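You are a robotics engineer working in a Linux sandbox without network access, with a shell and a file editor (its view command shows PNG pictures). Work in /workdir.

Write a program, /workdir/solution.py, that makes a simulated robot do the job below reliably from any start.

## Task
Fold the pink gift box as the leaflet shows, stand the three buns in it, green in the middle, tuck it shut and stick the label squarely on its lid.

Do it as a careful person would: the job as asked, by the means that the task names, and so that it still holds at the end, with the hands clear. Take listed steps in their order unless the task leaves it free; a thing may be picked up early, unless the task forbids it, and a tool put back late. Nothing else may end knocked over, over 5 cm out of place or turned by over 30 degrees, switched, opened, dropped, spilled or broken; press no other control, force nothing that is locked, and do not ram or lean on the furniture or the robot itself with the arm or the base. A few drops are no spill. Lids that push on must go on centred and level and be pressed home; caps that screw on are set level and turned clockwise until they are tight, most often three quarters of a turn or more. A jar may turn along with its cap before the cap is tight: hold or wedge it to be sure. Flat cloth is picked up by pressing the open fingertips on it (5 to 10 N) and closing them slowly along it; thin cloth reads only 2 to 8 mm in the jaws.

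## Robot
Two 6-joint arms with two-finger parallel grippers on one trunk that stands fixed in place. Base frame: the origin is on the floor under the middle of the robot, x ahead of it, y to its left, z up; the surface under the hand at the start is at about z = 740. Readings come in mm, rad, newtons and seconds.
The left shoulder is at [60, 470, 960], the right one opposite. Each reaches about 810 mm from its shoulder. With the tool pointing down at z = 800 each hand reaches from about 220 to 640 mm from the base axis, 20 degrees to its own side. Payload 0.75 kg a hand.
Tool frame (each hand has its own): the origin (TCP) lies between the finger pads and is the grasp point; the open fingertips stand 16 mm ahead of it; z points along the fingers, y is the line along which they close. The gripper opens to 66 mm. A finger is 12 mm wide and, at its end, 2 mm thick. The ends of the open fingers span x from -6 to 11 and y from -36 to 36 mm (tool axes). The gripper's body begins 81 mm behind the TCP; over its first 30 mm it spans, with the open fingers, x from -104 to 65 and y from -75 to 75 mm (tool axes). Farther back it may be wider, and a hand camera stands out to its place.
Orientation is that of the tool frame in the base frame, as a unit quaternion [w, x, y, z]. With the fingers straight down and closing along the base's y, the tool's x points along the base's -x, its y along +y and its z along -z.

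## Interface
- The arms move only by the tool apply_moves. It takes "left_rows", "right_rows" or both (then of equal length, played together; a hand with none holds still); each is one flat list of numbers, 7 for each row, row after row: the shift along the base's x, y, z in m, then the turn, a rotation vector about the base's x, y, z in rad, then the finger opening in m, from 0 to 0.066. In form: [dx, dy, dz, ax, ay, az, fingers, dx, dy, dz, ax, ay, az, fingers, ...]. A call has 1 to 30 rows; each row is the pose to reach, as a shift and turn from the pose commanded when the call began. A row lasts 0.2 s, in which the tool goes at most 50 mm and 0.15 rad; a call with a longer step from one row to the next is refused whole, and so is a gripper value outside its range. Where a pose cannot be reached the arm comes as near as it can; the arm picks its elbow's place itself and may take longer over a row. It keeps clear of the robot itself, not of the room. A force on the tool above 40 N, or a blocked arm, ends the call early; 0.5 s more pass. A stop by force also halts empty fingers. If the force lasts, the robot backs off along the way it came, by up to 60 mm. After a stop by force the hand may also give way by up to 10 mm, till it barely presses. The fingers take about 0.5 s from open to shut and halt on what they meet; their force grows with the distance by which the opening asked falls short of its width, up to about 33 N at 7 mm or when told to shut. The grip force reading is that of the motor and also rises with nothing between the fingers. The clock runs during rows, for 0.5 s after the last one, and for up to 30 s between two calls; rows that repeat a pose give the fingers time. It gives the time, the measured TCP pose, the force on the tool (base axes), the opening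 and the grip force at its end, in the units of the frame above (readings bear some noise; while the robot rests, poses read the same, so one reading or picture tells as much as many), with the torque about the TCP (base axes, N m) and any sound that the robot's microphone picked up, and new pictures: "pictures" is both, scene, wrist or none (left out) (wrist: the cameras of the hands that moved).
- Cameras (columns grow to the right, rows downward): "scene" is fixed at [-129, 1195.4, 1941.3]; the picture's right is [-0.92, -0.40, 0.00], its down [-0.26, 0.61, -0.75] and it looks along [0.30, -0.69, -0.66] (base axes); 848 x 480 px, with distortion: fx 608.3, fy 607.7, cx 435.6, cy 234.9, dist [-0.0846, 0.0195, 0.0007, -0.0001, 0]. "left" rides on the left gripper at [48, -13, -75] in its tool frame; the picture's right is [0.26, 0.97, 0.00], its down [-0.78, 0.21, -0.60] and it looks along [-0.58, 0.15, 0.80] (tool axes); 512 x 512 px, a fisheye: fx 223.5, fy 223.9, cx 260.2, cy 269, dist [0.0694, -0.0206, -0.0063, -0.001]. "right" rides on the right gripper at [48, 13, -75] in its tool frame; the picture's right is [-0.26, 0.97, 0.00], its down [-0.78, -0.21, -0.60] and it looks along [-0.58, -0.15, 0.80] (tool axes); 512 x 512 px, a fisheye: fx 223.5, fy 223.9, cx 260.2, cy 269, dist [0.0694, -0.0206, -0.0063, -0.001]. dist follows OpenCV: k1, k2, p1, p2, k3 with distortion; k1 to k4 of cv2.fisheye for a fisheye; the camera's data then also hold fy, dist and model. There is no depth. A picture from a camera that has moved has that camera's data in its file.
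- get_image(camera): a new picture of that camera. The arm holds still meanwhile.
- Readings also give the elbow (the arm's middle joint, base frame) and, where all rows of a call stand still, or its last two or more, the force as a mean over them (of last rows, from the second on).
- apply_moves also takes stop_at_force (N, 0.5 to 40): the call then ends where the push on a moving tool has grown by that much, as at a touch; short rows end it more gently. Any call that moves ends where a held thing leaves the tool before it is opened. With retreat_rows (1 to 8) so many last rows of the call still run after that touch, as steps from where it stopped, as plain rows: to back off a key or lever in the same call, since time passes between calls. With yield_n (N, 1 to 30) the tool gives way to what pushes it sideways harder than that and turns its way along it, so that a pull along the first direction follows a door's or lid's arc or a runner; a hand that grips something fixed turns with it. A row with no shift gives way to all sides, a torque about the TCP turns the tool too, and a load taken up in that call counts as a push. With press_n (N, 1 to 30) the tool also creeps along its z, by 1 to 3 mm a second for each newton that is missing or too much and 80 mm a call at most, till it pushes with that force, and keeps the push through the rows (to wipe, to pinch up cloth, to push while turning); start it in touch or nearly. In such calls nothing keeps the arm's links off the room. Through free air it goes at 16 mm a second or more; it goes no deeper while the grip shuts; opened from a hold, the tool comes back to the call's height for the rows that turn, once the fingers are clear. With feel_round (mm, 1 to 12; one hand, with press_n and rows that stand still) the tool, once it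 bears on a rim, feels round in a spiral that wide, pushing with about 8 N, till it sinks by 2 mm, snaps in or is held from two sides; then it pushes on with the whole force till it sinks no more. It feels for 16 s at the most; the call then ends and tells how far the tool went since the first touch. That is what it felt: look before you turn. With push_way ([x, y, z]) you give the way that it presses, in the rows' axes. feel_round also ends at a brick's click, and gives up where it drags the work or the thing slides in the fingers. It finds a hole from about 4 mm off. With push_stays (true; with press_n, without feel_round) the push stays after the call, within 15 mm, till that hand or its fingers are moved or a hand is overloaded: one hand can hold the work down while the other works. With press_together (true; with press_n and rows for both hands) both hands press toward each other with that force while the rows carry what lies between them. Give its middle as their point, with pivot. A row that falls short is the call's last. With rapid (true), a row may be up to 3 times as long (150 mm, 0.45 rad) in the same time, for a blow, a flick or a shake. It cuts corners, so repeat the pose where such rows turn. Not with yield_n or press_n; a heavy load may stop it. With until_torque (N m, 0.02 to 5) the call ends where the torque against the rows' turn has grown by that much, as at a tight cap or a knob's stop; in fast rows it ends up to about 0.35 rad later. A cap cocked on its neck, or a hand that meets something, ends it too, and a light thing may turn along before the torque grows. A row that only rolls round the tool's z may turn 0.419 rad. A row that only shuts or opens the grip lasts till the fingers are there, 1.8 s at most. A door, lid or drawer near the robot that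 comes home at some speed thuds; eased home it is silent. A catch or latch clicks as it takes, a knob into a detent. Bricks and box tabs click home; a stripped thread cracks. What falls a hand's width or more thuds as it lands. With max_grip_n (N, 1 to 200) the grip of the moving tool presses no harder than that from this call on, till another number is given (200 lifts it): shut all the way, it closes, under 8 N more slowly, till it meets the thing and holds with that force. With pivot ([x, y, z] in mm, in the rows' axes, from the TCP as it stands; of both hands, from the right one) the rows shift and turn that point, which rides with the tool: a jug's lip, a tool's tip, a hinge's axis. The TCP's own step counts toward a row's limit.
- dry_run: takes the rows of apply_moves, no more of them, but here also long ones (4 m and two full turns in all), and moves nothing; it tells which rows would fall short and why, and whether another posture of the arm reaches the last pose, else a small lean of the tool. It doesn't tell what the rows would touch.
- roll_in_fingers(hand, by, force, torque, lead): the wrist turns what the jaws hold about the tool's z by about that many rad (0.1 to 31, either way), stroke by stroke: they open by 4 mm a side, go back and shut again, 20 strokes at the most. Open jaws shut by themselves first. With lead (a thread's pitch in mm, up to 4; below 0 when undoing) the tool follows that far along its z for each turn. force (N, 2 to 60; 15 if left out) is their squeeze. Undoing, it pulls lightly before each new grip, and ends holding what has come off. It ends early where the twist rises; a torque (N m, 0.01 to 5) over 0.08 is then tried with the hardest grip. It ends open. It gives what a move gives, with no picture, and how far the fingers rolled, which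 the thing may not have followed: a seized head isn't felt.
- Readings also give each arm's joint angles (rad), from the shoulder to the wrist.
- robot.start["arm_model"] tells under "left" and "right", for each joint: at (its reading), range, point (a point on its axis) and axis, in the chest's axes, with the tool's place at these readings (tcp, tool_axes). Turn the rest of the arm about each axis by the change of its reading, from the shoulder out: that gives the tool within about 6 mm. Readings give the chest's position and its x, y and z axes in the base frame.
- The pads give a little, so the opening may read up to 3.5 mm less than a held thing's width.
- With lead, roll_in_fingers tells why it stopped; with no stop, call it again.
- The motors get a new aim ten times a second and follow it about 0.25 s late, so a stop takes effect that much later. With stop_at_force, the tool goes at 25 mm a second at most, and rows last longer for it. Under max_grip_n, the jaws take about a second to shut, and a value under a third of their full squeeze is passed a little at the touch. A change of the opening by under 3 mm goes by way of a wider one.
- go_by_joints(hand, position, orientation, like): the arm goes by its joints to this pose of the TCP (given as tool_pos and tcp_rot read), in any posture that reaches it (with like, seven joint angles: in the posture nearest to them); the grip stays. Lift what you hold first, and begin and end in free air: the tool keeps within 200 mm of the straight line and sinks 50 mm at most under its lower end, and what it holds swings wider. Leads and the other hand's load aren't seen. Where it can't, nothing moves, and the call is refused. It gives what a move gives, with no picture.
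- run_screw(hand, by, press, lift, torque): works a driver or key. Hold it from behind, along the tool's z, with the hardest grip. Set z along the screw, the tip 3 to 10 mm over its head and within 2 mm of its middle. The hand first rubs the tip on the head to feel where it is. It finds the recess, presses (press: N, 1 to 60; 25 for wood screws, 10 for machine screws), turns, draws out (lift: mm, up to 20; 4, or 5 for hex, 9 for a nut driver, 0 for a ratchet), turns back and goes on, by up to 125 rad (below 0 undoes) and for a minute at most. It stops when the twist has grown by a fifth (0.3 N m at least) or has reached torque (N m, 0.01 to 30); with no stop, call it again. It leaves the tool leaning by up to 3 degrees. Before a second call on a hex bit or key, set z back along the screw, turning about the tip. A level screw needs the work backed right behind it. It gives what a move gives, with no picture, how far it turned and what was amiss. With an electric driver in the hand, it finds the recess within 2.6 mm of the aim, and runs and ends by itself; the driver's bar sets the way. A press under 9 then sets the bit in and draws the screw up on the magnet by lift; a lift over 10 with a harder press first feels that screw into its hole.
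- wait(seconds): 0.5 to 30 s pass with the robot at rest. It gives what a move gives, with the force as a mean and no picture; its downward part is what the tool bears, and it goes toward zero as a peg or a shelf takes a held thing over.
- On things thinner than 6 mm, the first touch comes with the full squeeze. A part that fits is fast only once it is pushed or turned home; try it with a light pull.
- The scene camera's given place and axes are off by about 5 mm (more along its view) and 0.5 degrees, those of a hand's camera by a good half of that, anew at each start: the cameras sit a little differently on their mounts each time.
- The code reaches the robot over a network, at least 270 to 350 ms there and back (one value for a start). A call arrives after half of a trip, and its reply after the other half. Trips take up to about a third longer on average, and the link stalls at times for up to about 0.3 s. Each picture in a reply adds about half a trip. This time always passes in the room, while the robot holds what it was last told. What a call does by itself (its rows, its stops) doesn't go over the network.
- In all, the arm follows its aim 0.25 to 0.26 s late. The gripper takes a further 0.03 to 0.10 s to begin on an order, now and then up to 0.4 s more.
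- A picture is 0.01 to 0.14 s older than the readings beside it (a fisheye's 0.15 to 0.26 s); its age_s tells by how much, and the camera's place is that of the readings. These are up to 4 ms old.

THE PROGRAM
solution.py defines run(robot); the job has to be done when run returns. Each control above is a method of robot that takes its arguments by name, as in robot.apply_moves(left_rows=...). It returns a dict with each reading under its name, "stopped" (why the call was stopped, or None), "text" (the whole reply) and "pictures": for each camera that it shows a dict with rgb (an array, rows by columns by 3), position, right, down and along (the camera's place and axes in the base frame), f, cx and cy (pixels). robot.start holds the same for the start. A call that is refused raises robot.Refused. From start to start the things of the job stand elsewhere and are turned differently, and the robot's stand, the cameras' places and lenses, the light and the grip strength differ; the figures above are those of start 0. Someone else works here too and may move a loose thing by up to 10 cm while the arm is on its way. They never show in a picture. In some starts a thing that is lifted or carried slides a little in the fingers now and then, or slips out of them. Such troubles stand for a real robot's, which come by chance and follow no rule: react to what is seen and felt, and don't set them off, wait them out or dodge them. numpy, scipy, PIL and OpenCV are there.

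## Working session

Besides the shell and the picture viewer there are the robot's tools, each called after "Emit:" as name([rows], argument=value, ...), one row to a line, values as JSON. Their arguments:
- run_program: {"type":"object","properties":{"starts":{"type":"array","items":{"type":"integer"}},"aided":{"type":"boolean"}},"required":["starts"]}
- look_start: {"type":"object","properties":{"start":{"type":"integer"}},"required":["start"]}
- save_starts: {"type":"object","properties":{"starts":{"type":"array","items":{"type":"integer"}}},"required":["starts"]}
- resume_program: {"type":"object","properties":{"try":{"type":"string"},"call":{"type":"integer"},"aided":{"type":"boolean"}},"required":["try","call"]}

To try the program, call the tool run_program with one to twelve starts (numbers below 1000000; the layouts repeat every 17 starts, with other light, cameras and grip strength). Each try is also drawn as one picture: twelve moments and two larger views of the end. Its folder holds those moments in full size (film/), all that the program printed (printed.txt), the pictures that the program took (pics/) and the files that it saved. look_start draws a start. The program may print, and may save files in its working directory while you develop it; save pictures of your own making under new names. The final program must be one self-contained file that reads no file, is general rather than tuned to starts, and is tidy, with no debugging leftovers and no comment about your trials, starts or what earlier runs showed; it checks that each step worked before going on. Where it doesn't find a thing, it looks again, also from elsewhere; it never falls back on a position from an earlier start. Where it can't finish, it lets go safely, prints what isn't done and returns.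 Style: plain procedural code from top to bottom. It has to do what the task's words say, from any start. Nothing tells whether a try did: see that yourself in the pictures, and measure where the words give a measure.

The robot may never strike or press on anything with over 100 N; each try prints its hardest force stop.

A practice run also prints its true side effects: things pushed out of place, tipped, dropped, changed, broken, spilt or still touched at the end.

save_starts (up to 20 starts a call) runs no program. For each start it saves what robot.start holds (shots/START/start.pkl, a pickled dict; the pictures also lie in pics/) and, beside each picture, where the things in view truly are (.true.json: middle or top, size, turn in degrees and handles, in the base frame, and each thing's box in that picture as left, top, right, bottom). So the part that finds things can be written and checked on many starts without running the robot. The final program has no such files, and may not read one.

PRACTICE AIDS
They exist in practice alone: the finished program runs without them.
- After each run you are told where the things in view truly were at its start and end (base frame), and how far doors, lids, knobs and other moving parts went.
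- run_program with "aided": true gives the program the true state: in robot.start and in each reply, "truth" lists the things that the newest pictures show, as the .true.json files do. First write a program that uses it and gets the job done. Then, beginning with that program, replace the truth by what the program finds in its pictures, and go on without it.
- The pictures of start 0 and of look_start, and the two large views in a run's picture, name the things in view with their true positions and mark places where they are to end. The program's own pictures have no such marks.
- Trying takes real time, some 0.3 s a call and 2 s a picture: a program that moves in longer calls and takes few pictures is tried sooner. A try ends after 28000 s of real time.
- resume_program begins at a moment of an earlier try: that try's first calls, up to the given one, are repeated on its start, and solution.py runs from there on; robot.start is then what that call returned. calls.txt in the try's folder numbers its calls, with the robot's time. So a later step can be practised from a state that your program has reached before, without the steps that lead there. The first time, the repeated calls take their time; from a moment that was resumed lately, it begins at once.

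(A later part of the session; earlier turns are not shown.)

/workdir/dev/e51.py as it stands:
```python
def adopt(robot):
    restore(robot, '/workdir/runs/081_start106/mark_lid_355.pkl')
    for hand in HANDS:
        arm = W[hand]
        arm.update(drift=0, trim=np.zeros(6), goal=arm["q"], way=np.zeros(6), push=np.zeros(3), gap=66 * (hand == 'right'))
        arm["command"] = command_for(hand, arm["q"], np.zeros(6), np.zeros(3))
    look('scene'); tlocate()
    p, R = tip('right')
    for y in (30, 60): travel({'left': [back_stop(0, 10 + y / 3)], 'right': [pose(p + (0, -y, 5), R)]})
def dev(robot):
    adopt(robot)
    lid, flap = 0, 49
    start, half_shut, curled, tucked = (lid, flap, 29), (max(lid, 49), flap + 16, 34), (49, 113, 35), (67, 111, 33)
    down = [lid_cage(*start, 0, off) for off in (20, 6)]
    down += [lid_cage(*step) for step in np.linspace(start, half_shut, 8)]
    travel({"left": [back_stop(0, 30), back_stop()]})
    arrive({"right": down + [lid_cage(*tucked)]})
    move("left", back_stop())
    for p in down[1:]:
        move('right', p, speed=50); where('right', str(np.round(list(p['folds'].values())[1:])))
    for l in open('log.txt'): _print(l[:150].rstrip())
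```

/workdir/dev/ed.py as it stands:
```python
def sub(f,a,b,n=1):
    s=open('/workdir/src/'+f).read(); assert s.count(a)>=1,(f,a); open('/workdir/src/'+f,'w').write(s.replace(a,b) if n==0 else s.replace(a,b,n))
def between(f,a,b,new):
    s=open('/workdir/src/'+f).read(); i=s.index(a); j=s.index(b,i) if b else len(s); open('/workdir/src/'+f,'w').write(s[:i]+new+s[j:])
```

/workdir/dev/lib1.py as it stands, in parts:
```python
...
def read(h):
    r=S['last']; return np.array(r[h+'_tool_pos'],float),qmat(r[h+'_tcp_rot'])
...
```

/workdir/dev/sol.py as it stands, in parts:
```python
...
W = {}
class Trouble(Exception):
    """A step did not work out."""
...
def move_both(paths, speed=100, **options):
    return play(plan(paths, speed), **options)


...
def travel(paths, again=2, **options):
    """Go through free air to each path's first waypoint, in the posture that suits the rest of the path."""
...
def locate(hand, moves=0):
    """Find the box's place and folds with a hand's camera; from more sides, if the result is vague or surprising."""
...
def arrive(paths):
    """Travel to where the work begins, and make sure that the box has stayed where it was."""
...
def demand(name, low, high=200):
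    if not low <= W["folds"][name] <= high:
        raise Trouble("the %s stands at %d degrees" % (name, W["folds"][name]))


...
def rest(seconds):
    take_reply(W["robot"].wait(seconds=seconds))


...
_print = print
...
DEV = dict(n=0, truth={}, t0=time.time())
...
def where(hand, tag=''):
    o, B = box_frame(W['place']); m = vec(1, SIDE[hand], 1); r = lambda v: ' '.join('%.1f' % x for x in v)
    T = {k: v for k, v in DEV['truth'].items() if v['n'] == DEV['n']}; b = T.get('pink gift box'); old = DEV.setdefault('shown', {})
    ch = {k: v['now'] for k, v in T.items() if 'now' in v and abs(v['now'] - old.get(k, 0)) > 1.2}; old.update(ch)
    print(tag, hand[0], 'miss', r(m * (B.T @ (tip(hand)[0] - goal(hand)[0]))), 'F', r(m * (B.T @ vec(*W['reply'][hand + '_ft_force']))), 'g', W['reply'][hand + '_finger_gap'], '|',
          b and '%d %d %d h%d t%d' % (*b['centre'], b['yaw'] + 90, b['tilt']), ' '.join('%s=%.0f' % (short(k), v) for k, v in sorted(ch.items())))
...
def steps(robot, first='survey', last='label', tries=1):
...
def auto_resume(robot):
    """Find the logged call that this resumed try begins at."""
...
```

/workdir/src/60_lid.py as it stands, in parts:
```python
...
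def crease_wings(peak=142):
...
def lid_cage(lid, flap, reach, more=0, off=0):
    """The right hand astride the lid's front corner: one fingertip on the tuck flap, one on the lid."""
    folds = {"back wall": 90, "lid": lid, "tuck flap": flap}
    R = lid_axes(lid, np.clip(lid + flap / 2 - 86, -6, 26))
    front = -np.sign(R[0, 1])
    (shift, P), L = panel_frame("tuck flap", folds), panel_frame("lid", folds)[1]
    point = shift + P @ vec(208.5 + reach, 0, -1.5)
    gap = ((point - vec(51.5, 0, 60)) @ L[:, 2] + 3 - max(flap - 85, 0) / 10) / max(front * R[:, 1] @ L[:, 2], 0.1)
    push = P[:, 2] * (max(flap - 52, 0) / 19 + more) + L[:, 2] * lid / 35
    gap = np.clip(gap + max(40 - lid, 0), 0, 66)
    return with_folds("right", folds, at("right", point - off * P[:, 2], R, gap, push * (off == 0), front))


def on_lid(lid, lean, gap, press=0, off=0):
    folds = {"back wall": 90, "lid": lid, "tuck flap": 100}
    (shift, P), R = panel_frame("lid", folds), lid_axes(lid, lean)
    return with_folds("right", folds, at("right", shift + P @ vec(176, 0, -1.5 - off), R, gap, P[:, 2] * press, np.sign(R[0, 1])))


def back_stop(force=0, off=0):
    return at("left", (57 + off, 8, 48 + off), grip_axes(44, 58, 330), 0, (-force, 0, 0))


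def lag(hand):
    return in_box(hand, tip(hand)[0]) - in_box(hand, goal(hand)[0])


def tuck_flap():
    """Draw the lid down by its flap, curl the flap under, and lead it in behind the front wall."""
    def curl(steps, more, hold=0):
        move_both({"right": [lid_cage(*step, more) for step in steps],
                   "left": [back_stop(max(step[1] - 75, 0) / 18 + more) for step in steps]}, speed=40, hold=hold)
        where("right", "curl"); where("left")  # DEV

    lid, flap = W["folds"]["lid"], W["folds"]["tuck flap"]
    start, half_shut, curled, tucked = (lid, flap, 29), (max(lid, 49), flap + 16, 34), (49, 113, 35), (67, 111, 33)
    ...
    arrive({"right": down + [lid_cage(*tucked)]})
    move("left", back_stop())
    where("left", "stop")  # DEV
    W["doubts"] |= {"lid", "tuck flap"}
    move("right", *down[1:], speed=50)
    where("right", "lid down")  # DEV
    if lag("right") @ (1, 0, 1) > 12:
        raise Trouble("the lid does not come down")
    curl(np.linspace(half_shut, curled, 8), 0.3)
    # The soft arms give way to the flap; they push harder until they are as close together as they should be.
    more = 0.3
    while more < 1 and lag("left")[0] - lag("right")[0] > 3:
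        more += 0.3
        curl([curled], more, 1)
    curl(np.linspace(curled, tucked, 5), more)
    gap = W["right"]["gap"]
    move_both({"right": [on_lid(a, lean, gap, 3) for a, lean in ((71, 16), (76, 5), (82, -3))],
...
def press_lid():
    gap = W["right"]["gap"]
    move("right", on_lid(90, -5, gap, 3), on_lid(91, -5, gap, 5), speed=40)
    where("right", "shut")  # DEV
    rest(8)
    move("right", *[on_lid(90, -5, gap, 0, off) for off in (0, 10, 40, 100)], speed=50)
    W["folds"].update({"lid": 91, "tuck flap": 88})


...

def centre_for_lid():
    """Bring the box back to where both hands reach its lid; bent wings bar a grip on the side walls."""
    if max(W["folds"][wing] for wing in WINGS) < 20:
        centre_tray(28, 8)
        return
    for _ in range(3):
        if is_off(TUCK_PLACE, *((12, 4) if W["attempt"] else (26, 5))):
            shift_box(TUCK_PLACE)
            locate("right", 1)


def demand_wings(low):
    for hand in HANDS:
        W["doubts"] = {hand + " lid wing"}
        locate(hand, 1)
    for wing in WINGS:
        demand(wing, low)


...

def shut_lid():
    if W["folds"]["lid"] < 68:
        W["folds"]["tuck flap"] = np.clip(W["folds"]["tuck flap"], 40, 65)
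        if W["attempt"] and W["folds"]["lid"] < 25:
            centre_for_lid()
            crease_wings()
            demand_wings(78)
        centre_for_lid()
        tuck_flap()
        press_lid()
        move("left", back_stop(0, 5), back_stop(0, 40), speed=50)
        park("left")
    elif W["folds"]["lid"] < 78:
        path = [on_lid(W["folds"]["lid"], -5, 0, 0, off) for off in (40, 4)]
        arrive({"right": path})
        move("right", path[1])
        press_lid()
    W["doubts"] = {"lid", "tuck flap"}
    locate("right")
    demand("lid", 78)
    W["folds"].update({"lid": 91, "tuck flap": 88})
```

```bash
cd /workdir; cat dev/ed.py; python3 - <<'E'
s=open('src/60_lid.py').read()
s=s.replace("gap = np.clip(gap + max(40 - lid, 0), 0, 66)","gap = np.clip(gap + 1.5 * max(49 - lid, 0), 0, 66)")
s=s.replace("""    start, half_shut, curled, tucked = (lid, flap, 29), (max(lid, 49), flap + 16, 34), (49, 113, 35), (67, 111, 33)
    down = [lid_cage(*start, 0, off) for off in (20, 6)]
    down += [lid_cage(*step) for step in np.linspace(start, half_shut, 8)]
""","""    half_shut, curled, tucked = (max(lid, 49), flap + 24, 34), (49, 113, 35), (67, 111, 33)
    # The flap is pressed down first, so that the fingertip has a hold on it while the lid's stiff crease gives.
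    pressed, eased = (lid + 3, flap + 38, 32), (max(lid + 3, 28), flap + 38, 33)
    down = [lid_cage(lid, flap, 32, 0, off) for off in (20, 6, 0)] + [lid_cage(lid + 1, flap + 19, 32)]
    down += [lid_cage(*step) for step in (*np.linspace(pressed, eased, 4), *np.linspace(eased, half_shut, 4)[1:])]
""")
open('src/60_lid.py','w').write(s)
s=open('dev/e51.py').read()
s=s[:s.index('def dev')]+'''_move = move
def move(hand, *path, **k):
    if len(path) < 8: return _move(hand, *path, **k)
    for p in path:
        _move(hand, p, **k); where('right', str(np.round(list(p['folds'].values())[1:])))
def dev(robot):
    adopt(robot)
    W['folds']['tuck flap'] = 49
    try: tuck_flap(); press_lid()
    finally:
        for l in open('log.txt'): _print(l[:120].rstrip())
'''
open('dev/e51.py','w').write(s)
E
./b.sh e51.py
```

```text
def sub(f,a,b,n=1):
    s=open('/workdir/src/'+f).read(); assert s.count(a)>=1,(f,a); open('/workdir/src/'+f,'w').write(s.replace(a,b) if n==0 else s.replace(a,b,n))
def between(f,a,b,new):
    s=open('/workdir/src/'+f).read(); i=s.index(a); j=s.index(b,i) if b else len(s); open('/workdir/src/'+f,'w').write(s[:i]+new+s[j:])
```

Emit:
resume_program(try="080_start106", call=403, aided=true)

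```text
start 106: the program ran to its end; ended at 1125 s after 24 calls; force stops 0; side effects: gift box lid is still touched; gift box flap is still touched; picture: runs/086_start106/film.png
truly, at the start (base frame, mm): pink gift box middle [341.0, 26.0, 741.0], turned -123.0 degrees; purple cased bun middle [258.0, 278.0, 759.0], turned -66.0 degrees; green cased bun middle [381.0, 345.0, 759.0], turned -43.0 degrees; purple cased bun middle [499.0, 321.0, 759.0], turned 49.0 degrees; order label middle [452.0, -350.0, 815.0], turned -93.0 degrees; pink gift box right back ear middle [339.0, -120.0, 741.0], turned to 0.0 degrees (shut 90.0, open 0.0); pink gift box right outer wall middle [268.0, -85.0, 741.0], turned to -0.0 degrees (shut 90.0, open 0.0); pink gift box back wall middle [408.0, -18.0, 741.0], turned to -0.0 degrees (shut 90.0, open 0.0); pink gift box right lid wing middle [412.0, -156.0, 741.0], turned to 0.0 degrees (shut 90.0, open 0.0); pink gift box right wall top middle [250.0, -112.0, 741.0], turned to -0.0 degrees (shut 90.0, open 0.0); pink gift box right inner wall middle [233.0, -138.0, 741.0], turned to 0.0 degrees (shut 90.0, open 0.0); pink gift box lid middle [474.0, -62.0, 741.0], turned to -0.0 degrees (shut 90.0, open 0.0); pink gift box right front ear middle [207.0, -33.0, 741.0], turned to -0.0 degrees (shut 90.0, open 0.0); pink gift box front wall middle [274.0, 70.0, 741.0], turned to 0.0 degrees (shut 90.0, open 0.0); pink gift box tuck flap middle [537.0, -103.0, 741.0], turned to -0.0 degrees (shut 90.0, open 0.0); pink gift box left back ear middle [474.0, 85.0, 741.0], turned to 0.0 degrees (shut 90.0, open 0.0)
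truly, at the end (base frame, mm): pink gift box middle [277.0, -17.0, 742.0], turned -76.0 degrees; purple cased bun middle [271.0, 45.0, 762.0], turned 76.0 degrees; green cased bun middle [284.0, -17.0, 762.0], turned -39.0 degrees; purple cased bun middle [302.0, -71.0, 762.0], turned 53.0 degrees; order label middle [452.0, -350.0, 815.0], turned -93.0 degrees; pink gift box tuck flap middle [311.0, -9.0, 915.0], turned to 53.0 degrees (shut 90.0, open 0.0); pink gift box lid middle [328.0, -4.0, 849.0], turned to -3.4 degrees (shut 90.0, open 0.0); pink gift box back wall middle [327.0, -5.0, 771.0], turned to 91.0 degrees (shut 90.0, open 0.0); pink gift box right lid wing middle [330.0, -100.0, 851.0], turned to 86.7 degrees (shut 90.0, open 0.0); pink gift box left lid wing middle [286.0, 81.0, 851.0], turned to 87.6 degrees (shut 90.0, open 0.0); pink gift box right wall top middle [301.0, -114.0, 799.0], turned to 91.6 degrees (shut 90.0, open 0.0); pink gift box left wall top middle [253.0, 80.0, 800.0], turned to 89.8 degrees (shut 90.0, open 0.0); pink gift box left inner wall middle [254.0, 77.0, 771.0], turned to 89.5 degrees (shut 90.0, open 0.0); pink gift box left outer wall middle [253.0, 84.0, 771.0], turned to 89.5 degrees (shut 90.0, open 0.0); pink gift box front wall middle [225.0, -30.0, 770.0], turned to 85.5 degrees (shut 90.0, open 0.0); pink gift box right inner wall middle [300.0, -111.0, 771.0], turned to 87.7 degrees (shut 90.0, open 0.0)
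truly, parts that move: pink gift box right back ear turns from 90 (shut) to 0 (open) degrees: 0 at the start, 0 to 0 on the way, 0 at the end; pink gift box right outer wall turns from 90 (shut) to 0 (open) degrees: -0 at the start, -0 to 89.5 on the way, 89.5 at the end; pink gift box back wall turns from 90 (shut) to 0 (open) degrees: -0 at the start, -0 to 91.3 on the way, 91 at the end; pink gift box right lid wing turns from 90 (shut) to 0 (open) degrees: 0 at the start, 0 to 86.8 on the way, 86.7 at the end; pink gift box right wall top turns from 90 (shut) to 0 (open) degrees: -0 at the start, -0 to 91.8 on the way, 91.6 at the end; pink gift box right inner wall turns from 90 (shut) to 0 (open) degrees: 0 at the start, 0 to 87.7 on the way, 87.7 at the end; pink gift box lid turns from 90 (shut) to 0 (open) degrees: -0 at the start, -5.6 to 13.5 on the way, -3.4 at the end; pink gift box right front ear turns from 90 (shut) to 0 (open) degrees: -0 at the start, -0 to -0 on the way, -0 at the end
[356] tight travel left (np.float64(2.6552785825511815), (0, 0, 0)) 1.9527705505343071 19.463826331980336
[361] see a 1 q0.79 [342  -7  14] err [ 1.2 -3.7  0.2] s4.5 TF=49/60~2
[362] stop l miss -0.2 2.0 -1.4 F 2.1 -1.0 1.3 g 0.0 | 349 -5 741 h14 t0 BW=91 FW=86 LIW=89 LLW=88 LOW=90 LWT=90 RLW=87
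[363] [-0. 49.] r miss 0.2 0.7 -2.1 F 7.2 -4.3 0.3 g 65.9 | 349 -5 741 h14 t0
[364] [-0. 49.] r miss -0.2 0.1 -2.2 F 7.2 -4.3 -0.6 g 65.9 | 349 -5 741 h14 t0
[365] [ 1. 68.] r miss -0.3 0.2 -1.7 F 6.1 -4.0 1.0 g 65.9 | 349 -5 741 h14 t0 L=2 TF=72
[366] [ 3. 87.] r miss -0.4 0.2 -1.5 F 5.9 -3.4 1.7 g 65.9 | 349 -5 741 h14 t0 L=5 TF=91
[367] [11. 87.] r miss -0.3 0.3 -0.9 F 6.2 -4.2 1.4 g 65.9 | 349 -5 741 h14 t0 L=12
[368] [20. 87.] r miss -0.2 0.8 -1.4 F 2.8 -1.6 0.4 g 65.9 | 349 -5 741 h14 t0 TF=97
[369] [28. 87.] r miss 1.6 0.9 -2.5 F 0.5 -0.1 1.7 g 65.9 | 345 -5 741 h14 t0 L=4 TF=74
[370] [35. 82.] r miss -0.0 0.9 -3.2 F 0.9 -0.9 1.9 g 65.9 | 333 -7 741 h13 t0 TF=72
[371] [42. 78.] r miss -1.7 -0.7 -3.9 F 5.6 -4.5 -1.4 g 62.2 | 317 -10 741 h12 t0 L=3
[372] [49. 73.] r miss -2.7 -0.9 -3.7 F 4.6 -4.6 -0.3 g 53.3 | 299 -14 741 h12 t0
[372] lid down r miss -2.7 -0.9 -3.7 F 4.6 -4.6 -0.3 g 53.3 | 299 -14 741 h12 t0
[373] curl r miss 8.5 8.3 -2.5 F 3.4 -4.2 -1.0 g 38.9 | 299 -14 741 h12 t0 TF=80
[373]  l miss -14.2 -2.7 -0.5 F 1.5 -1.3 -0.9 g 0.0 | 299 -14 741 h12 t0
[374] curl r miss 11.0 9.9 0.6 F 0.9 0.9 3.6 g 42.8 | 299 -14 741 h12 t0 L=11 TF=99
[374]  l miss -14.8 -2.6 -0.1 F -1.3 1.4 1.4 g 0.0 | 299 -14 741 h12 t0
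[376] shut r miss 5.6 -0.6 9.7 F 1.6 -1.9 16.8 g 43.5 | 286 -11 742 h16 t1 L=-6 TF=102
[378] apply_moves {'stopped': 'stopped in row 9 (right hand): the held thing left the tool; the commanded pose is now th
```

```bash
cd /workdir; cat > dev/x.py <<'E'
from ed import *
sub('60_lid.py',"gap = np.clip(gap + 1.5 * max(49 - lid, 0), 0, 66)","gap = np.clip(gap + np.interp(lid, (0, 8, 40), (14, 4, 0)) + off, 0, 66)")
sub('60_lid.py',"(max(flap - 52, 0) / 19 + more)","(1.8 * max(flap - 52, 0) / reach + more)")
between('60_lid.py',"    half_shut, curled, tucked =",'    travel({"left": [back_stop(0, 30)','''    half_shut, curled, tucked = (max(lid, 49), flap + 20, 34), (49, 113, 35), (67, 111, 33)
    # Near the flap's crease the fingertip can bear down, so that the box stays put while the lid's stiff crease gives.
    pressed, eased = (lid + 5, 86, 17), (max(lid + 5, 26), 86, 19)
    down = [lid_cage(lid, flap, 17, 0, off) for off in (20, 6, 0)]
    down += [lid_cage(*step) for step in (*np.linspace(pressed, eased, 4), *np.linspace(eased, half_shut, 5)[1:])]
''')
E
python3 dev/x.py; ./b.sh e51.py
```

```text
(no output)
```

Emit:
resume_program(try="080_start106", call=403, aided=true)

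```text
start 106: the program ran to its end; ended at 1127 s after 24 calls; force stops 0; side effects: gift box lid is still touched; gift box flap is still touched; picture: runs/087_start106/film.png
truly, at the start (base frame, mm): pink gift box middle [341.0, 26.0, 741.0], turned -123.0 degrees; purple cased bun middle [258.0, 278.0, 759.0], turned -66.0 degrees; green cased bun middle [381.0, 345.0, 759.0], turned -43.0 degrees; purple cased bun middle [499.0, 321.0, 759.0], turned 49.0 degrees; order label middle [452.0, -350.0, 815.0], turned -93.0 degrees; pink gift box right back ear middle [339.0, -120.0, 741.0], turned to 0.0 degrees (shut 90.0, open 0.0); pink gift box right outer wall middle [268.0, -85.0, 741.0], turned to -0.0 degrees (shut 90.0, open 0.0); pink gift box back wall middle [408.0, -18.0, 741.0], turned to -0.0 degrees (shut 90.0, open 0.0); pink gift box right lid wing middle [412.0, -156.0, 741.0], turned to 0.0 degrees (shut 90.0, open 0.0); pink gift box right wall top middle [250.0, -112.0, 741.0], turned to -0.0 degrees (shut 90.0, open 0.0); pink gift box right inner wall middle [233.0, -138.0, 741.0], turned to 0.0 degrees (shut 90.0, open 0.0); pink gift box lid middle [474.0, -62.0, 741.0], turned to -0.0 degrees (shut 90.0, open 0.0); pink gift box right front ear middle [207.0, -33.0, 741.0], turned to -0.0 degrees (shut 90.0, open 0.0); pink gift box front wall middle [274.0, 70.0, 741.0], turned to 0.0 degrees (shut 90.0, open 0.0); pink gift box tuck flap middle [537.0, -103.0, 741.0], turned to -0.0 degrees (shut 90.0, open 0.0); pink gift box left back ear middle [474.0, 85.0, 741.0], turned to 0.0 degrees (shut 90.0, open 0.0)
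truly, at the end (base frame, mm): pink gift box middle [272.0, -23.0, 808.0], turned -77.0 degrees; purple cased bun middle [269.0, 43.0, 825.0], turned 76.0 degrees; green cased bun middle [282.0, -22.0, 827.0], turned -40.0 degrees; purple cased bun middle [302.0, -78.0, 827.0], turned 52.0 degrees; order label middle [452.0, -350.0, 815.0], turned -93.0 degrees; pink gift box lid middle [333.0, -5.0, 904.0], turned to 9.3 degrees (shut 90.0, open 0.0); pink gift box tuck flap middle [313.0, -9.0, 939.0], turned to 125.9 degrees (shut 90.0, open 0.0); pink gift box back wall middle [326.0, -9.0, 826.0], turned to 91.1 degrees (shut 90.0, open 0.0); pink gift box left lid wing middle [291.0, 80.0, 902.0], turned to 87.6 degrees (shut 90.0, open 0.0); pink gift box front wall middle [226.0, -32.0, 847.0], turned to 85.5 degrees (shut 90.0, open 0.0); pink gift box right wall top middle [307.0, -116.0, 867.0], turned to 91.6 degrees (shut 90.0, open 0.0); pink gift box left wall top middle [260.0, 79.0, 862.0], turned to 89.8 degrees (shut 90.0, open 0.0); pink gift box right inner wall middle [300.0, -114.0, 839.0], turned to 87.7 degrees (shut 90.0, open 0.0); pink gift box left inner wall middle [255.0, 73.0, 834.0], turned to 89.5 degrees (shut 90.0, open 0.0); pink gift box right outer wall middle [302.0, -121.0, 839.0], turned to 89.5 degrees (shut 90.0, open 0.0); pink gift box left outer wall middle [254.0, 80.0, 834.0], turned to 89.5 degrees (shut 90.0, open 0.0)
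truly, parts that move: pink gift box right back ear turns from 90 (shut) to 0 (open) degrees: 0 at the start, 0 to 0 on the way, 0 at the end; pink gift box right outer wall turns from 90 (shut) to 0 (open) degrees: -0 at the start, -0 to 89.5 on the way, 89.5 at the end; pink gift box back wall turns from 90 (shut) to 0 (open) degrees: -0 at the start, -0 to 91.3 on the way, 91.1 at the end; pink gift box right lid wing turns from 90 (shut) to 0 (open) degrees: 0 at the start, 0 to 87.3 on the way, 86.8 at the end; pink gift box right wall top turns from 90 (shut) to 0 (open) degrees: -0 at the start, -0 to 91.8 on the way, 91.6 at the end; pink gift box right inner wall turns from 90 (shut) to 0 (open) degrees: 0 at the start, 0 to 87.7 on the way, 87.7 at the end; pink gift box lid turns from 90 (shut) to 0 (open) degrees: -0 at the start, -0.3 to 39.6 on the way, 9.3 at the end; pink gift box right front ear turns from 90 (shut) to 0 (open) degrees: -0 at the start, -0 to -0 on the way, -0 at the end
[356] tight travel left (np.float64(2.6552785825511815), (0, 0, 0)) 1.9527705505343071 19.463826331980336
[361] see a 1 q0.61 [343  -9  14] err [ 1.6 -5.3  0.2] s5.0 TF=49/60~2
[362] stop l miss -0.4 3.2 -4.9 F 3.0 -2.2 -1.2 g 0.0 | 348 -5 741 h14 t0 BW=91 FW=86 LIW=89 LLW=88 LOW=90 LWT=90 RLW=87
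[363] [-0. 49.] r miss -0.4 0.9 -2.2 F 6.8 -4.1 0.1 g 34.2 | 348 -5 741 h14 t0
[364] [-0. 49.] r miss 0.7 2.3 -2.2 F 7.5 -4.3 -0.4 g 28.1 | 348 -5 741 h14 t0
[365] [ 5. 86.] r miss 0.8 2.1 1.6 F 5.0 -1.4 4.7 g 28.4 | 348 -5 741 h14 t0 L=7 TF=85
[366] [12. 86.] r miss 0.7 2.2 1.1 F 4.8 -2.1 5.0 g 25.3 | 348 -5 741 h14 t0 L=14 TF=87
[367] [19. 86.] r miss 2.1 1.8 1.9 F 4.2 -2.7 3.8 g 25.3 | 348 -5 741 h14 t0 L=20
[368] [26. 86.] r miss 1.8 2.4 1.1 F 1.8 -0.5 4.4 g 27.2 | 348 -5 741 h14 t0 L=23 TF=94
[369] [32. 82.] r miss 3.1 2.6 0.3 F 1.7 -0.5 5.5 g 33.5 | 348 -5 741 h14 t0 L=26
[370] [38. 78.] r miss 2.0 2.8 -0.2 F -0.6 1.4 4.2 g 39.5 | 348 -5 741 h14 t0 L=33 TF=90
[371] [43. 73.] r miss 3.7 1.5 1.1 F -1.0 2.4 3.2 g 51.5 | 346 -5 741 h14 t0 L=34
[372] [49. 69.] r miss -0.3 1.2 0.3 F 2.3 -1.8 -0.4 g 51.7 | 338 -7 741 h13 t0 L=40 TF=95
[372] lid down r miss -0.3 1.2 0.3 F 2.3 -1.8 -0.4 g 51.7 | 338 -7 741 h13 t0
[373] curl r miss 7.3 3.5 3.1 F 1.9 -2.9 2.2 g 37.0 | 336 -8 741 h13 t0 L=32 TF=137
[373]  l miss -13.8 -1.7 -2.5 F 1.3 -0.2 -1.1 g 0.0 | 336 -8 741 h13 t0
[374] curl r miss 13.4 5.8 6.8 F 1.8 -0.9 9.3 g 43.4 | 334 -10 741 h13 t0 L=39 TF=133
[374]  l miss -14.9 -2.0 -2.1 F 1.6 -0.4 0.2 g 0.0 | 334 -10 741 h13 t0
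[376] shut r miss 9.0 1.7 4.3 F 1.7 -0.9 10.2 g 42.6 | 295 -14 741 h12 t0 L=22 TF=153
[378] apply_moves {'stopped': 'stopped in row 3 (right hand): the held thing left the tool; the commanded pose is now th
```

```bash
cd /workdir; cat > dev/x.py <<'E'
from ed import *
sub('60_lid.py',"gap = np.clip(gap + np.interp(lid, (0, 8, 40), (14, 4, 0)) + off, 0, 66)","gap = np.clip(gap + np.interp(lid, (0, 8, 30), (14, 4, 0)) + off, 0, 66)")
between('60_lid.py',"    half_shut, curled, tucked =",'    travel({"left": [back_stop(0, 30)','''    start, half_shut, curled, tucked = (lid, flap, 34), (max(lid, 49), flap + 20, 34), (49, 113, 35), (67, 111, 33)
    down = [lid_cage(*start, 0, off) for off in (20, 6)]
    down += [lid_cage(*step) for step in np.linspace(start, half_shut, 4)]
''')
sub('60_lid.py','def tuck_flap():','''def lower_lid():
    """Break the lid's stiff crease. The fingertip bears down near the flap's root, so that the box stays put."""
    lid, flap = W["folds"]["lid"], W["folds"]["tuck flap"]
    angles = np.linspace(lid + 5, 70, 10)
    path = [lid_cage(lid, flap, 17, 0, off) for off in (20, 6, 0)]
    path += [lid_cage(a, np.interp(a, (26, 45, 70), (86, 80, flap + 8)), 17) for a in angles]
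    arrive({"right": path})
    W["doubts"] |= {"lid", "tuck flap"}
    move("right", *path[1:], speed=50)
    where("right", "lid down")  # DEV
    rest(5)
    move("right", *[lid_cage(a, flap, 17, 0, off) for a, off in ((66, 1), (55, 2), (44, 4), (36, 8), (34, 30))], speed=50)
    W["folds"]["lid"] = 36


def tuck_flap():''')
sub('60_lid.py','''    move("right", *[on_lid(90, -5, gap, 0, off) for off in (0, 10, 40, 100)], speed=50)''','''    move("right", on_lid(90, -5, gap), *[on_lid(90, -5, 66, 0, off) for off in (10, 40, 100)], speed=50)''')
E
python3 dev/x.py; python3 - <<'E'
s=open('/workdir/dev/e51.py').read()
s=s.replace("try: tuck_flap(); press_lid()","try: lower_lid(); locate('right'); tuck_flap(); press_lid()")
open('/workdir/dev/e51.py','w').write(s)
E
./b.sh e51.py
```

```text
(no output)
```

Emit:
resume_program(try="080_start106", call=403, aided=true)

```text
start 106: the program ran to its end; ended at 1157 s after 34 calls; force stops 0; side effects: none; picture: runs/088_start106/film.png
truly, at the start (base frame, mm): pink gift box middle [341.0, 26.0, 741.0], turned -123.0 degrees; purple cased bun middle [258.0, 278.0, 759.0], turned -66.0 degrees; green cased bun middle [381.0, 345.0, 759.0], turned -43.0 degrees; purple cased bun middle [499.0, 321.0, 759.0], turned 49.0 degrees; order label middle [452.0, -350.0, 815.0], turned -93.0 degrees; pink gift box right back ear middle [339.0, -120.0, 741.0], turned to 0.0 degrees (shut 90.0, open 0.0); pink gift box right outer wall middle [268.0, -85.0, 741.0], turned to -0.0 degrees (shut 90.0, open 0.0); pink gift box back wall middle [408.0, -18.0, 741.0], turned to -0.0 degrees (shut 90.0, open 0.0); pink gift box right lid wing middle [412.0, -156.0, 741.0], turned to 0.0 degrees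 (shut 90.0, open 0.0); pink gift box right wall top middle [250.0, -112.0, 741.0], turned to -0.0 degrees (shut 90.0, open 0.0); pink gift box right inner wall middle [233.0, -138.0, 741.0], turned to 0.0 degrees (shut 90.0, open 0.0); pink gift box lid middle [474.0, -62.0, 741.0], turned to -0.0 degrees (shut 90.0, open 0.0); pink gift box right front ear middle [207.0, -33.0, 741.0], turned to -0.0 degrees (shut 90.0, open 0.0); pink gift box front wall middle [274.0, 70.0, 741.0], turned to 0.0 degrees (shut 90.0, open 0.0); pink gift box tuck flap middle [537.0, -103.0, 741.0], turned to -0.0 degrees (shut 90.0, open 0.0); pink gift box left back ear middle [474.0, 85.0, 741.0], turned to 0.0 degrees (shut 90.0, open 0.0)
truly, at the end (base frame, mm): pink gift box middle [341.0, -1.0, 741.0], turned -76.0 degrees; order label middle [452.0, -350.0, 815.0], turned -93.0 degrees; pink gift box back wall middle [390.0, 12.0, 771.0], turned to 91.1 degrees (shut 90.0, open 0.0); pink gift box lid middle [341.0, -1.0, 797.0], turned to 91.6 degrees (shut 90.0, open 0.0); pink gift box left wall top middle [316.0, 97.0, 800.0], turned to 89.7 degrees (shut 90.0, open 0.0); pink gift box left inner wall middle [317.0, 93.0, 771.0], turned to 89.6 degrees (shut 90.0, open 0.0); pink gift box left outer wall middle [315.0, 100.0, 771.0], turned to 89.5 degrees (shut 90.0, open 0.0); pink gift box tuck flap middle [293.0, -13.0, 769.0], turned to 87.8 degrees (shut 90.0, open 0.0); pink gift box front wall middle [288.0, -14.0, 770.0], turned to 85.5 degrees (shut 90.0, open 0.0); pink gift box right lid wing middle [364.0, -90.0, 776.0], turned to 88.9 degrees (shut 90.0, open 0.0); pink gift box right inner wall middle [364.0, -94.0, 771.0], turned to 87.8 degrees (shut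 90.0, open 0.0); pink gift box right wall top middle [365.0, -98.0, 799.0], turned to 91.5 degrees (shut 90.0, open 0.0); pink gift box left front ear middle [286.0, 89.0, 771.0], turned to 89.4 degrees (shut 90.0, open 0.0); pink gift box right outer wall middle [366.0, -101.0, 771.0], turned to 89.5 degrees (shut 90.0, open 0.0); pink gift box right front ear middle [335.0, -105.0, 771.0], turned to 89.4 degrees (shut 90.0, open 0.0); leaflet middle [749.0, 19.0, 873.0], turned -95.0 degrees
truly, parts that move: pink gift box right back ear turns from 90 (shut) to 0 (open) degrees: 0 at the start, 0 to 0 on the way, 0 at the end; pink gift box right outer wall turns from 90 (shut) to 0 (open) degrees: -0 at the start, -0 to 89.5 on the way, 89.5 at the end; pink gift box back wall turns from 90 (shut) to 0 (open) degrees: -0 at the start, -0 to 91.3 on the way, 91.1 at the end; pink gift box right lid wing turns from 90 (shut) to 0 (open) degrees: 0 at the start, 0 to 88.9 on the way, 88.9 at the end; pink gift box right wall top turns from 90 (shut) to 0 (open) degrees: -0 at the start, -0 to 91.8 on the way, 91.5 at the end; pink gift box right inner wall turns from 90 (shut) to 0 (open) degrees: 0 at the start, 0 to 87.8 on the way, 87.8 at the end; pink gift box lid turns from 90 (shut) to 0 (open) degrees: -0 at the start, -0.3 to 91.6 on the way, 91.6 at the end; pink gift box right front ear turns from 90 (shut) to 0 (open) degrees: -0 at the start, -0 to 89.4 on the way, 89.4 at the end
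[356] tight travel left (np.float64(2.6552785825511815), (0, 0, 0)) 1.9527705505343071 19.463826331980336
[360] see a 1 q0.64 [342  -8  15] err [ 1.3 -5.1  0.3] s5.0 TF=49/60~2
[361] [-0. 49.] r miss -0.8 0.8 -1.7 F 6.6 -4.3 -0.6 g 34.2 | 349 -5 741 h14 t0 BW=91 FW=86 LIW=89 LLW=88 LOW=90 LWT=90
[362] [-0. 49.] r miss -0.3 0.6 -0.9 F 7.2 -5.2 0.0 g 28.1 | 349 -4 741 h14 t0
[363] [ 5. 86.] r miss -1.2 0.5 0.9 F 5.1 -2.9 3.7 g 28.4 | 349 -4 741 h14 t0 L=8 TF=87
[364] [12. 86.] r miss -1.0 0.4 0.4 F 5.7 -4.2 3.6 g 24.4 | 349 -4 741 h14 t0 L=14 TF=90
[365] [19. 86.] r miss -0.3 0.6 0.5 F 5.1 -4.7 3.6 g 24.4 | 349 -5 741 h14 t0 L=20
[366] [26. 86.] r miss 0.8 1.0 0.5 F 3.3 -2.6 5.2 g 24.5 | 349 -5 741 h14 t0 L=27
[367] [34. 84.] r miss -0.2 1.4 -1.6 F -3.6 3.6 3.6 g 25.8 | 349 -5 741 h14 t0 L=32 TF=94
[368] [41. 81.] r miss 2.7 2.4 0.3 F 3.2 -2.4 1.9 g 31.4 | 349 -5 741 h14 t0 L=36
[369] [48. 77.] r miss 2.3 2.6 -1.0 F 4.0 -3.1 1.8 g 26.5 | 350 -4 741 h15 t0 L=46 TF=90
[370] [55. 70.] r miss 1.8 2.4 -1.3 F 4.2 -3.5 1.2 g 31.6 | 349 -4 741 h15 t0 L=52 RLW=88 TF=82
[371] [63. 64.] r miss -0.5 2.5 -1.7 F 4.2 -4.4 0.1 g 30.2 | 349 -5 741 h15 t0 L=61 TF=73
[372] [70. 57.] r miss 0.7 2.4 -1.0 F 4.8 -2.8 0.7 g 29.8 | 348 -5 741 h15 t0 L=68
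[372] lid down r miss 0.7 2.4 -1.0 F 4.8 -2.8 0.7 g 29.8 | 348 -5 741 h15 t0
[375] see r 1 q0.70 [336  -3  13] err [-0.2 -1.   0.3] s1.5 L=41/40~2 TF=98/72~14
[377] see r 2 q0.74 [337  -3  13] err [ 1.  -0.4  0.4] s0.6 L=40/40~1 TF=94/72~4
[380] see a 1 q0.51 [336  -3  13] err [ 0.2 -0.1  0.2] s1.3 TF=94/72~2
[381] stop l miss -1.4 -0.4 -1.6 F 2.3 -0.6 0.2 g 0.0 | 344 -4 741 h13 t0 L=40
[382] lid down r miss 2.1 3.1 -1.9 F 1.0 -3.8 0.5 g 37.9 | 348 -4 741 h15 t0 L=52 TF=116
[383] curl r miss 3.5 3.5 -0.4 F -3.7 1.9 3.5 g 38.4 | 343 -5 741 h17 t0 L=46 TF=124
[383]  l miss -3.8 -1.0 -1.5 F 6.8 -3.2 -1.4 g 0.0 | 343 -5 741 h17 t0
[384] curl r miss 5.9 4.5 3.0 F -1.7 -0.6 6.1 g 43.5 | 343 -5 741 h17 t0 L=60
[384]  l miss -3.9 -0.8 -1.5 F 6.9 -3.2 -0.7 g 0.0 | 343 -5 741 h17 t0
[386] apply_moves {'stopped': 'stopped in row 3 (right hand): the held thing left the tool; the commanded pose is now th
[387] shut r miss -1.6 -0.2 -2.0 F 0.2 0.7 7.6 g 42.6 | 334 -2 741 h13 t0 LLW=89 L=91 TF=88
```

```bash
cd /workdir; cat > dev/x.py <<'E'
from ed import *
sub('60_lid.py',"(14, 4, 0)) + off, 0, 66)","(14, 4, 0)) + 2 * off, 0, 66)")
between('60_lid.py','def lower_lid():','    curl(np.linspace(half_shut','''def lower_lid():
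    """Break the lid's stiff crease. The fingertip bears down near the flap's root, so that the box stays put."""
    lid = W["folds"]["lid"]
    down = [lid_cage(lid, 52, 17, 0, off) for off in (20, 6, 0)]
    down += [lid_cage(a, np.interp(a, (26, 45), (86, 80)), 17) for a in np.linspace(lid + 5, 45, 6)]
    further = [lid_cage(*step) for step in np.linspace((45, 80, 17), (70, 58, 17), 5)]
    travel({"left": [back_stop(0, 30), back_stop()]})
    arrive({"right": down + further})
    W["doubts"].add("lid")
    move("right", *down[1:], speed=50)
    where("right", "lid down")  # DEV
    if lag("right") @ (1, 0, 1) > 12:
        raise Trouble("the lid does not come down")
    move("right", *further, speed=50)
    where("right", "lid bent")  # DEV
    rest(5)
    move("right", *[lid_cage(a, 52, 17, 0, off) for a, off in ((66, 1), (55, 2), (44, 4), (36, 8), (34, 30))], speed=50)
    W["folds"].update({"lid": 38, "tuck flap": 68})


def tuck_flap():
    """Curl the flap of the half-shut lid under, and lead it in behind the front wall."""
    def curl(steps, more, hold=0):
        move_both({"right": [lid_cage(*step, more) for step in steps],
                   "left": [back_stop(max(step[1] - 75, 0) / 18 + more) for step in steps]}, speed=40, hold=hold)
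        where("right", "curl"); where("left")  # DEV

    lid = W["folds"]["lid"]
    start, half_shut, curled, tucked = (lid, 64, 34), (max(lid, 49), 80, 34), (49, 113, 35), (67, 111, 33)
    down = [lid_cage(*start, 0, off) for off in (20, 6)]
    down += [lid_cage(*step) for step in np.linspace(start, half_shut, 4)]
    travel({"left": [back_stop(0, 30), back_stop()]})
    arrive({"right": down + [lid_cage(*tucked)]})
    move("left", back_stop())
    where("left", "stop")  # DEV
    W["doubts"] |= {"lid", "tuck flap"}
    move("right", *down[1:], speed=50)
    where("right", "half shut")  # DEV
''')
between('60_lid.py','def shut_lid():','        centre_for_lid()\n        tuck_flap()','''def shut_lid():
    if W["folds"]["lid"] < 25:
        if W["attempt"]:
            centre_for_lid()
            crease_wings()
            demand_wings(78)
        centre_for_lid()
        lower_lid()
        locate("right")
        demand("lid", 25)
    if W["folds"]["lid"] < 68:
''')
E
python3 dev/x.py; cat > dev/e42.py <<'E'
def dev(robot):
    auto_resume(robot)
    steps(robot, 'tuck', 'tuck', 2)
E
./b.sh e42.py; grep -H 'MARK lid' runs/077*/log.txt | cut -c1-60; cat dev/from.txt; cat f.sh; ./f.sh 0 5
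```

```text
runs/077_start46/log.txt:[360] MARK lid call 360 t 943.4 rea
runs/077_start47/log.txt:[337] MARK lid call 337 t 916.2 rea
runs/077_start48/log.txt:[349] MARK lid call 349 t 916.4 rea
runs/077_start49/log.txt:[346] MARK lid call 346 t 926.8 rea
runs/077_start50/log.txt:[374] MARK lid call 374 t 990.0 rea
runs/077_start51/log.txt:[368] MARK lid call 368 t 944.0 rea
runs/077_start52/log.txt:[364] MARK lid call 364 t 935.0 rea
runs/077_start53/log.txt:[365] MARK lid call 365 t 932.5 rea
runs/077_start54/log.txt:[372] MARK lid call 372 t 969.0 rea
runs/077_start55/log.txt:[351] MARK lid call 351 t 953.2 rea
runs/077_start56/log.txt:[352] MARK lid call 352 t 893.9 rea
runs/077_start62/log.txt:[379] MARK lid call 379 t 949.9 rea
077
#!/bin/bash
# fake runs on layouts; output /tmp/fake/N.txt
cd /workdir; echo "$@" | tr ' ' '\n' | OMP_NUM_THREADS=1 OPENBLAS_NUM_THREADS=1 xargs -P2 -I{} sh -c 'python3 dev/fake.py {} > /tmp/fake/{}.txt 2>&1'
for n in "$@"; do echo "$n: $(tail -1 /tmp/fake/$n.txt | cut -c1-30) $(grep -h 'NOT DONE\|Error\|Trouble\|side y' /tmp/fake/$n/log.txt | cut -c1-140 | tr '\n' ';') $(grep -h 'label [0-9]' /tmp/fake/$n/log.txt | cut -c1-15)"; done
0: fake ok 0 calls 0 s None [0] auto_resume:2368 < dev:2373 < run:2282 Trouble('no such moment'); 
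5: fake ok 0 calls 0 s None [0] auto_resume:2368 < dev:2373 < run:2282 Trouble('no such moment'); 
```

```bash
cd /workdir; head -3 runs/078_start55/log.txt runs/079_start55/log.txt | cut -c1-100; cat src/40_fold.py | sed -n 1,215p
```

```text
==> runs/078_start55/log.txt <==
[359] resumed 077_start55 359
[363] see a 1 q0.78 [349  -9  15] err [ 1.3 -2.3  0.9] s3.5 LLW=80/74~2 LIW=90/96~2
[364] stop l miss 1.7 -1.8 -1.2 F 1.9 -1.2 0.6 g 0.0 | 355 -8 741 h15 t0 BW=88 FW=83 LBE=89 LIW=96 L

==> runs/079_start55/log.txt <==
[359] resumed 077_start55 359
[363] see a 1 q0.78 [350  -9  15] err [ 1.6 -2.4  0.9] s3.4 LLW=80/74~2 LIW=90/96~2
[364] stop l miss 1.6 -1.7 -1.0 F 2.4 -1.8 0.7 g 0.0 | 355 -8 741 h15 t0 BW=88 FW=83 LFE=89 LIW=96 L


# ---------------------------------------------------------------- holding, prying, sliding

def rest(seconds):
    take_reply(W["robot"].wait(seconds=seconds))


def on_card(hand, x, y, R, gap, above=0, force=0):
    """A waypoint at which the lowest corner of the fingertips stands on the flat card, or above it."""
    corner = 5 * abs(R[2, 0]) + (gap / 2 + 2) * abs(R[2, 1])
    return at(hand, (x, y, 2.4 + corner + above), R, gap, (0, 0, -force))


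def hold_down(hand, x, y, R, force=17, gap=66, above=80):
    """Press the card onto the table with the fingertips."""
    path = [on_card(hand, x, y, R, gap, *step) for step in ((above, 0), (8, 0), (0.5, 0), (0, force))]
    arrive({hand: path})
    move(hand, *path[1:])


def let_go(hand, rise=70):
    p = goal(hand)[0]
    move(hand, pose(p), pose(p + 4 * UP), pose(p + rise * UP))


def pry(hand, name, hinge, out, length, camera, angle):
    """Lever a flat panel up: one fingertip stands on its crease, the other grips its edge."""
    way, hinge = vec(cos(out), sin(out), 0), vec(*hinge, 0)
    outer = 1 if grip_axes(0, 0, camera)[:, 1] @ way > 0 else -1

    def at_edge(lean, off, z, down=0, inward=0):
        return at(hand, hinge + way * (length + off) + UP * z, grip_axes(out, lean, camera), length,
                  -UP * down - way * inward, outer)

    def on_crease(lean, inward=0):
        return dict(at(hand, hinge + UP * 2.4, grip_axes(out, lean, camera), length,
                       -UP * 12 - way * inward, -outer), gap=length - 20)

    for _ in range(3):
        if W["folds"][name] > 9:
            return
        arrive({hand: [at_edge(5, 6, 40), on_crease(0), on_crease(-angle)]})
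        W["doubts"].add(name)
        move(hand, at_edge(5, 6, 8))
        move(hand, at_edge(5, 6, 3), at_edge(5, 5, 0), at_edge(5, 0, 0, 1, 3.5), at_edge(5, 0, 0, 3, 3.5),
             at_edge(2.2, 0, 0, 12, 3.5), speed=40)
        W[hand]["gap"] = length - 20
        move(hand, *[on_crease(lean, 3.5) for lean in (2.2, 2.2, 2.2, 1.2, 0.2)],
             *[on_crease(-lean) for lean in np.linspace(3, angle, int(angle / 5))], max_grip_n=9)
        where(hand, "pried")  # DEV
        W[hand]["gap"] = length + 4
        wide = min(length + 12, 66)
        move(hand, at(hand, hinge + UP * 4, grip_axes(out, -angle, camera), wide, finger=-outer),
             at(hand, hinge + UP * 45, grip_axes(out, 5 - angle, camera), wide, finger=-outer), max_grip_n=200)
        W["folds"][name] = 0.43 * angle
        locate(hand)
    demand(name, 9)


def on_panel(hand, name, folds, point, R=None, gap=None, push=(0, 0, 0), finger=0):
    """A waypoint that rides on a panel of the left half, mirrored for the right hand."""
    shift, P = panel_frame(name, folds)
    return with_folds(hand, folds, at(hand, shift + P @ vec(*point), None if R is None else P @ R, gap, P @ vec(*push), finger))


def slide(place):
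    """Drag the blank toward a place with both hands on its flat side panels."""
    def both(*steps):
        return {hand: [at(hand, (20, 125, z), grip_axes(0, 0, 150), 66, -force * UP) for z, force in steps]
                for hand in HANDS}

    arrive(both((60, 0)))
    move_both(both((10, 0), (3, 0), (2.5, 6)))
    paths, *steps = riding(place, lambda: both((2.5, 6)))
    for step in steps:
        for hand, (point,) in step.items():
            paths[hand].append(dict(point, push=point["push"] + 2.4 * unit(point["p"] - paths[hand][-1]["p"])))
    for path in paths.values():
        path += [dict(path[-1], push=path[-1]["push"] * part) for part in (1, 1, 0.8, 0.6, 0.4, 0.2, 0, 0)]
    move_both(paths, speed=50)
    move_both(both((5, 0), (70, 0)))


def place_blank(place, far, turned):
    for _ in range(5):
        if not is_off(place, far, turned):
            return
        slide(place + 0.15 * (place - W["place"]))
        locate("left")
    if is_off(place, 2 * far, 2 * turned):
        raise Trouble("the blank does not slide into place")


# ---------------------------------------------------------------- the front and back walls
# A crease springs back by about 40 %, so each is bent far beyond square and held there for a while.

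def on_wall(wall, angle, point, R, gap, most, force):
    """A pinch on a long wall. Beyond the angle `most` the hand stops turning, to stay off the table, and bears down."""
    shift, P = panel_frame(wall, {wall: angle})
    axes = panel_frame(wall, {wall: min(angle, most)})[1] @ R
    push = vec(-0.1 * np.sign(point[0]), 0, -1) * np.interp(angle, (105, most, most + 8), (0, 6, force))
    return with_folds("left", {wall: angle}, at("left", shift + P @ point - UP * max(angle - most, 0) / 7, axes, gap, push))


def front_pinch(angle, gap=0, back=0):
    R = rz(-24) @ grip_axes(180, 90, 90)
    return on_wall("front wall", angle, vec(-91, 42, CARD / 2) - back * R[:, 2], R, gap, 134, 11)


def back_pinch(angle, gap=0, back=0):
    R = rz(-37) @ grip_axes(90, 90, 180)
    return on_wall("back wall", angle, vec(100 + 0.7 * back, 91 + 0.75 * back, CARD / 2), R, gap, 124, 10)


def ear_pinch(wall, ear, gap=0, back=0, finger=0):
    point = vec(74, 124, CARD / 2 - 2 * finger) + back * vec(0.9, 0.6, 0)
    return on_panel("left", "left back ear", {"back wall": wall, "left back ear": ear}, point,
                    rz(-38) @ grip_axes(90, 90, 180), gap, finger=finger)


def demand_card(hand, name):
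    if not 1.0 < W["reply"][hand + "_finger_gap"] < 5.5:
        raise Trouble("the %s is not between the fingers" % name)


def swing(pinch, start, end, **options):
    move("left", *[pinch(a) for a in np.linspace(start, end, int(abs(end - start) / 4) + 2)[1:]], **options)


def crease_wall(pinch, wall, ear, start, peak):
    demand_card("left", wall)
    W["doubts"] |= {wall, "left " + ear}
    swing(pinch, start, 128)
    swing(pinch, 128, peak, max_grip_n=10)
    rest(8)
    where("left", "over")  # DEV
    swing(pinch, peak, 128)
    swing(pinch, 128, 92, max_grip_n=200)
    W["folds"].update({wall: 87, "left " + ear: -8})


def scoop_front_wall():
    """Raise the pried front wall with a finger behind it, and pinch it."""
    angle = W["folds"]["front wall"]
    R = ry(-5) @ grip_axes(90, 24, 90)
    overlap = min(58.5 * sin(angle) - 4, 18) / -R[2, 2]

    def behind(angle, up=0, out=0, force=0, gap=62):
        shift, P = panel_frame("front wall", {"front wall": angle})
        point = shift + P @ vec(-110, 50, 0) + overlap * R[:, 2] + vec(-out, 0, up)
        return with_folds("left", {"front wall": angle}, at("left", point, R, gap, (force, 0, 0), finger=-1))

    travel({"left": [behind(angle, 45, 7), front_pinch(90, 20)]})
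    W["doubts"].add("front wall")
    move("left", behind(angle, 0, 7), behind(angle), behind(angle, force=1.2), behind(angle, force=2.4),
         *[behind(a, (a - angle) / 35, 0, 2.4, min(overlap * cos(a) / sin(a) + 20, 62))
           for a in np.linspace(angle, 88, 12)], speed=60)
    where("left", "raised")  # DEV
    move("left", behind(88, 2, force=2.4, gap=0), speed=15, hold=2)
    move("left", *[front_pinch(93, gap, 21 - overlap) for gap in (0, 12, 12)],
         front_pinch(93, 12), front_pinch(93, 12), front_pinch(90), hold=2)
    where("left", "pinched")  # DEV
    W["folds"]["front wall"] = 88


def fold_front_wall():
    if W["folds"]["front wall"] > 82:
        return
    place_blank(vec(374, 35, 0), 9, 3.5)
    travel({"left": [at("left", (-60, 150, 90), grip_axes(90, 0, 120), 66)]})
    hold_down("right", 17, 56, grip_axes(100, 33, 270), gap=46)
    pry("left", "front wall", (-51, 80), 180, 59, 90, 42)
    scoop_front_wall()
    let_go("right", 15)
    move("right", at("right", (30, 150, 90)))
    W["place"] = vec(360, 40, 3)
    move("left", front_pinch(88), speed=50)
    crease_wall(front_pinch, "front wall", "front ear", 88, 152)
    move("left", front_pinch(92, 24), front_pinch(92, 24, 50))
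    locate("left", 1)
    W["folds"]["right front ear"] = W["folds"]["left front ear"]
    demand("front wall", 82)


def raise_back_wall():
    """The back wall has no free edge, so it is drawn up by its ear."""
    pry("left", "left back ear", (70, 99), 90, 48.7, 180, 33)
    under = [at("left", point, grip_axes(60, 33, 170), 30, finger=1) for point in
             ((78, 158, 40), (78, 155, 10), (78, 153, 4.5), (78, 142, 4.5), (78, 139, 13), (77, 132, 22))]
    up = [ear_pinch(a, np.interp(a, (0, 45, 90), (62, 38, -4))) for a in np.linspace(0, 98, 14)]
    travel({"left": under[:1] + up})
    W["doubts"] |= {"back wall", "left back ear"}
    move("left", *under[1:], ear_pinch(0, 62, 30, finger=1), speed=45)
    move("left", ear_pinch(0, 62, 6, finger=1), ear_pinch(0, 62), hold=2)
    demand_card("left", "left back ear")
    move("left", *up)
    where("left", "up")  # DEV
    move("left", ear_pinch(80, -4), ear_pinch(62, 0), ear_pinch(62, 0, 50), ear_pinch(54, 0, 50, 20),
         back_pinch(52, 50, 88))
    W["folds"].update({"back wall": 42, "left back ear": 8})
    locate("left")
    demand("back wall", 28)


def grip_back_wall(angle):
    arrive({"left": [back_pinch(angle, 50, 88)] + [back_pinch(a) for a in np.linspace(angle, 135, 8)]})
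    W["doubts"].add("back wall")
    move("left", back_pinch(angle, 50), back_pinch(angle), hold=3)
    where("left", "deep")  # DEV
    demand_card("left", "back wall")


def leave_back_wall():
    move("left", back_pinch(88), back_pinch(88, 40), back_pinch(88, 40, 88))
```

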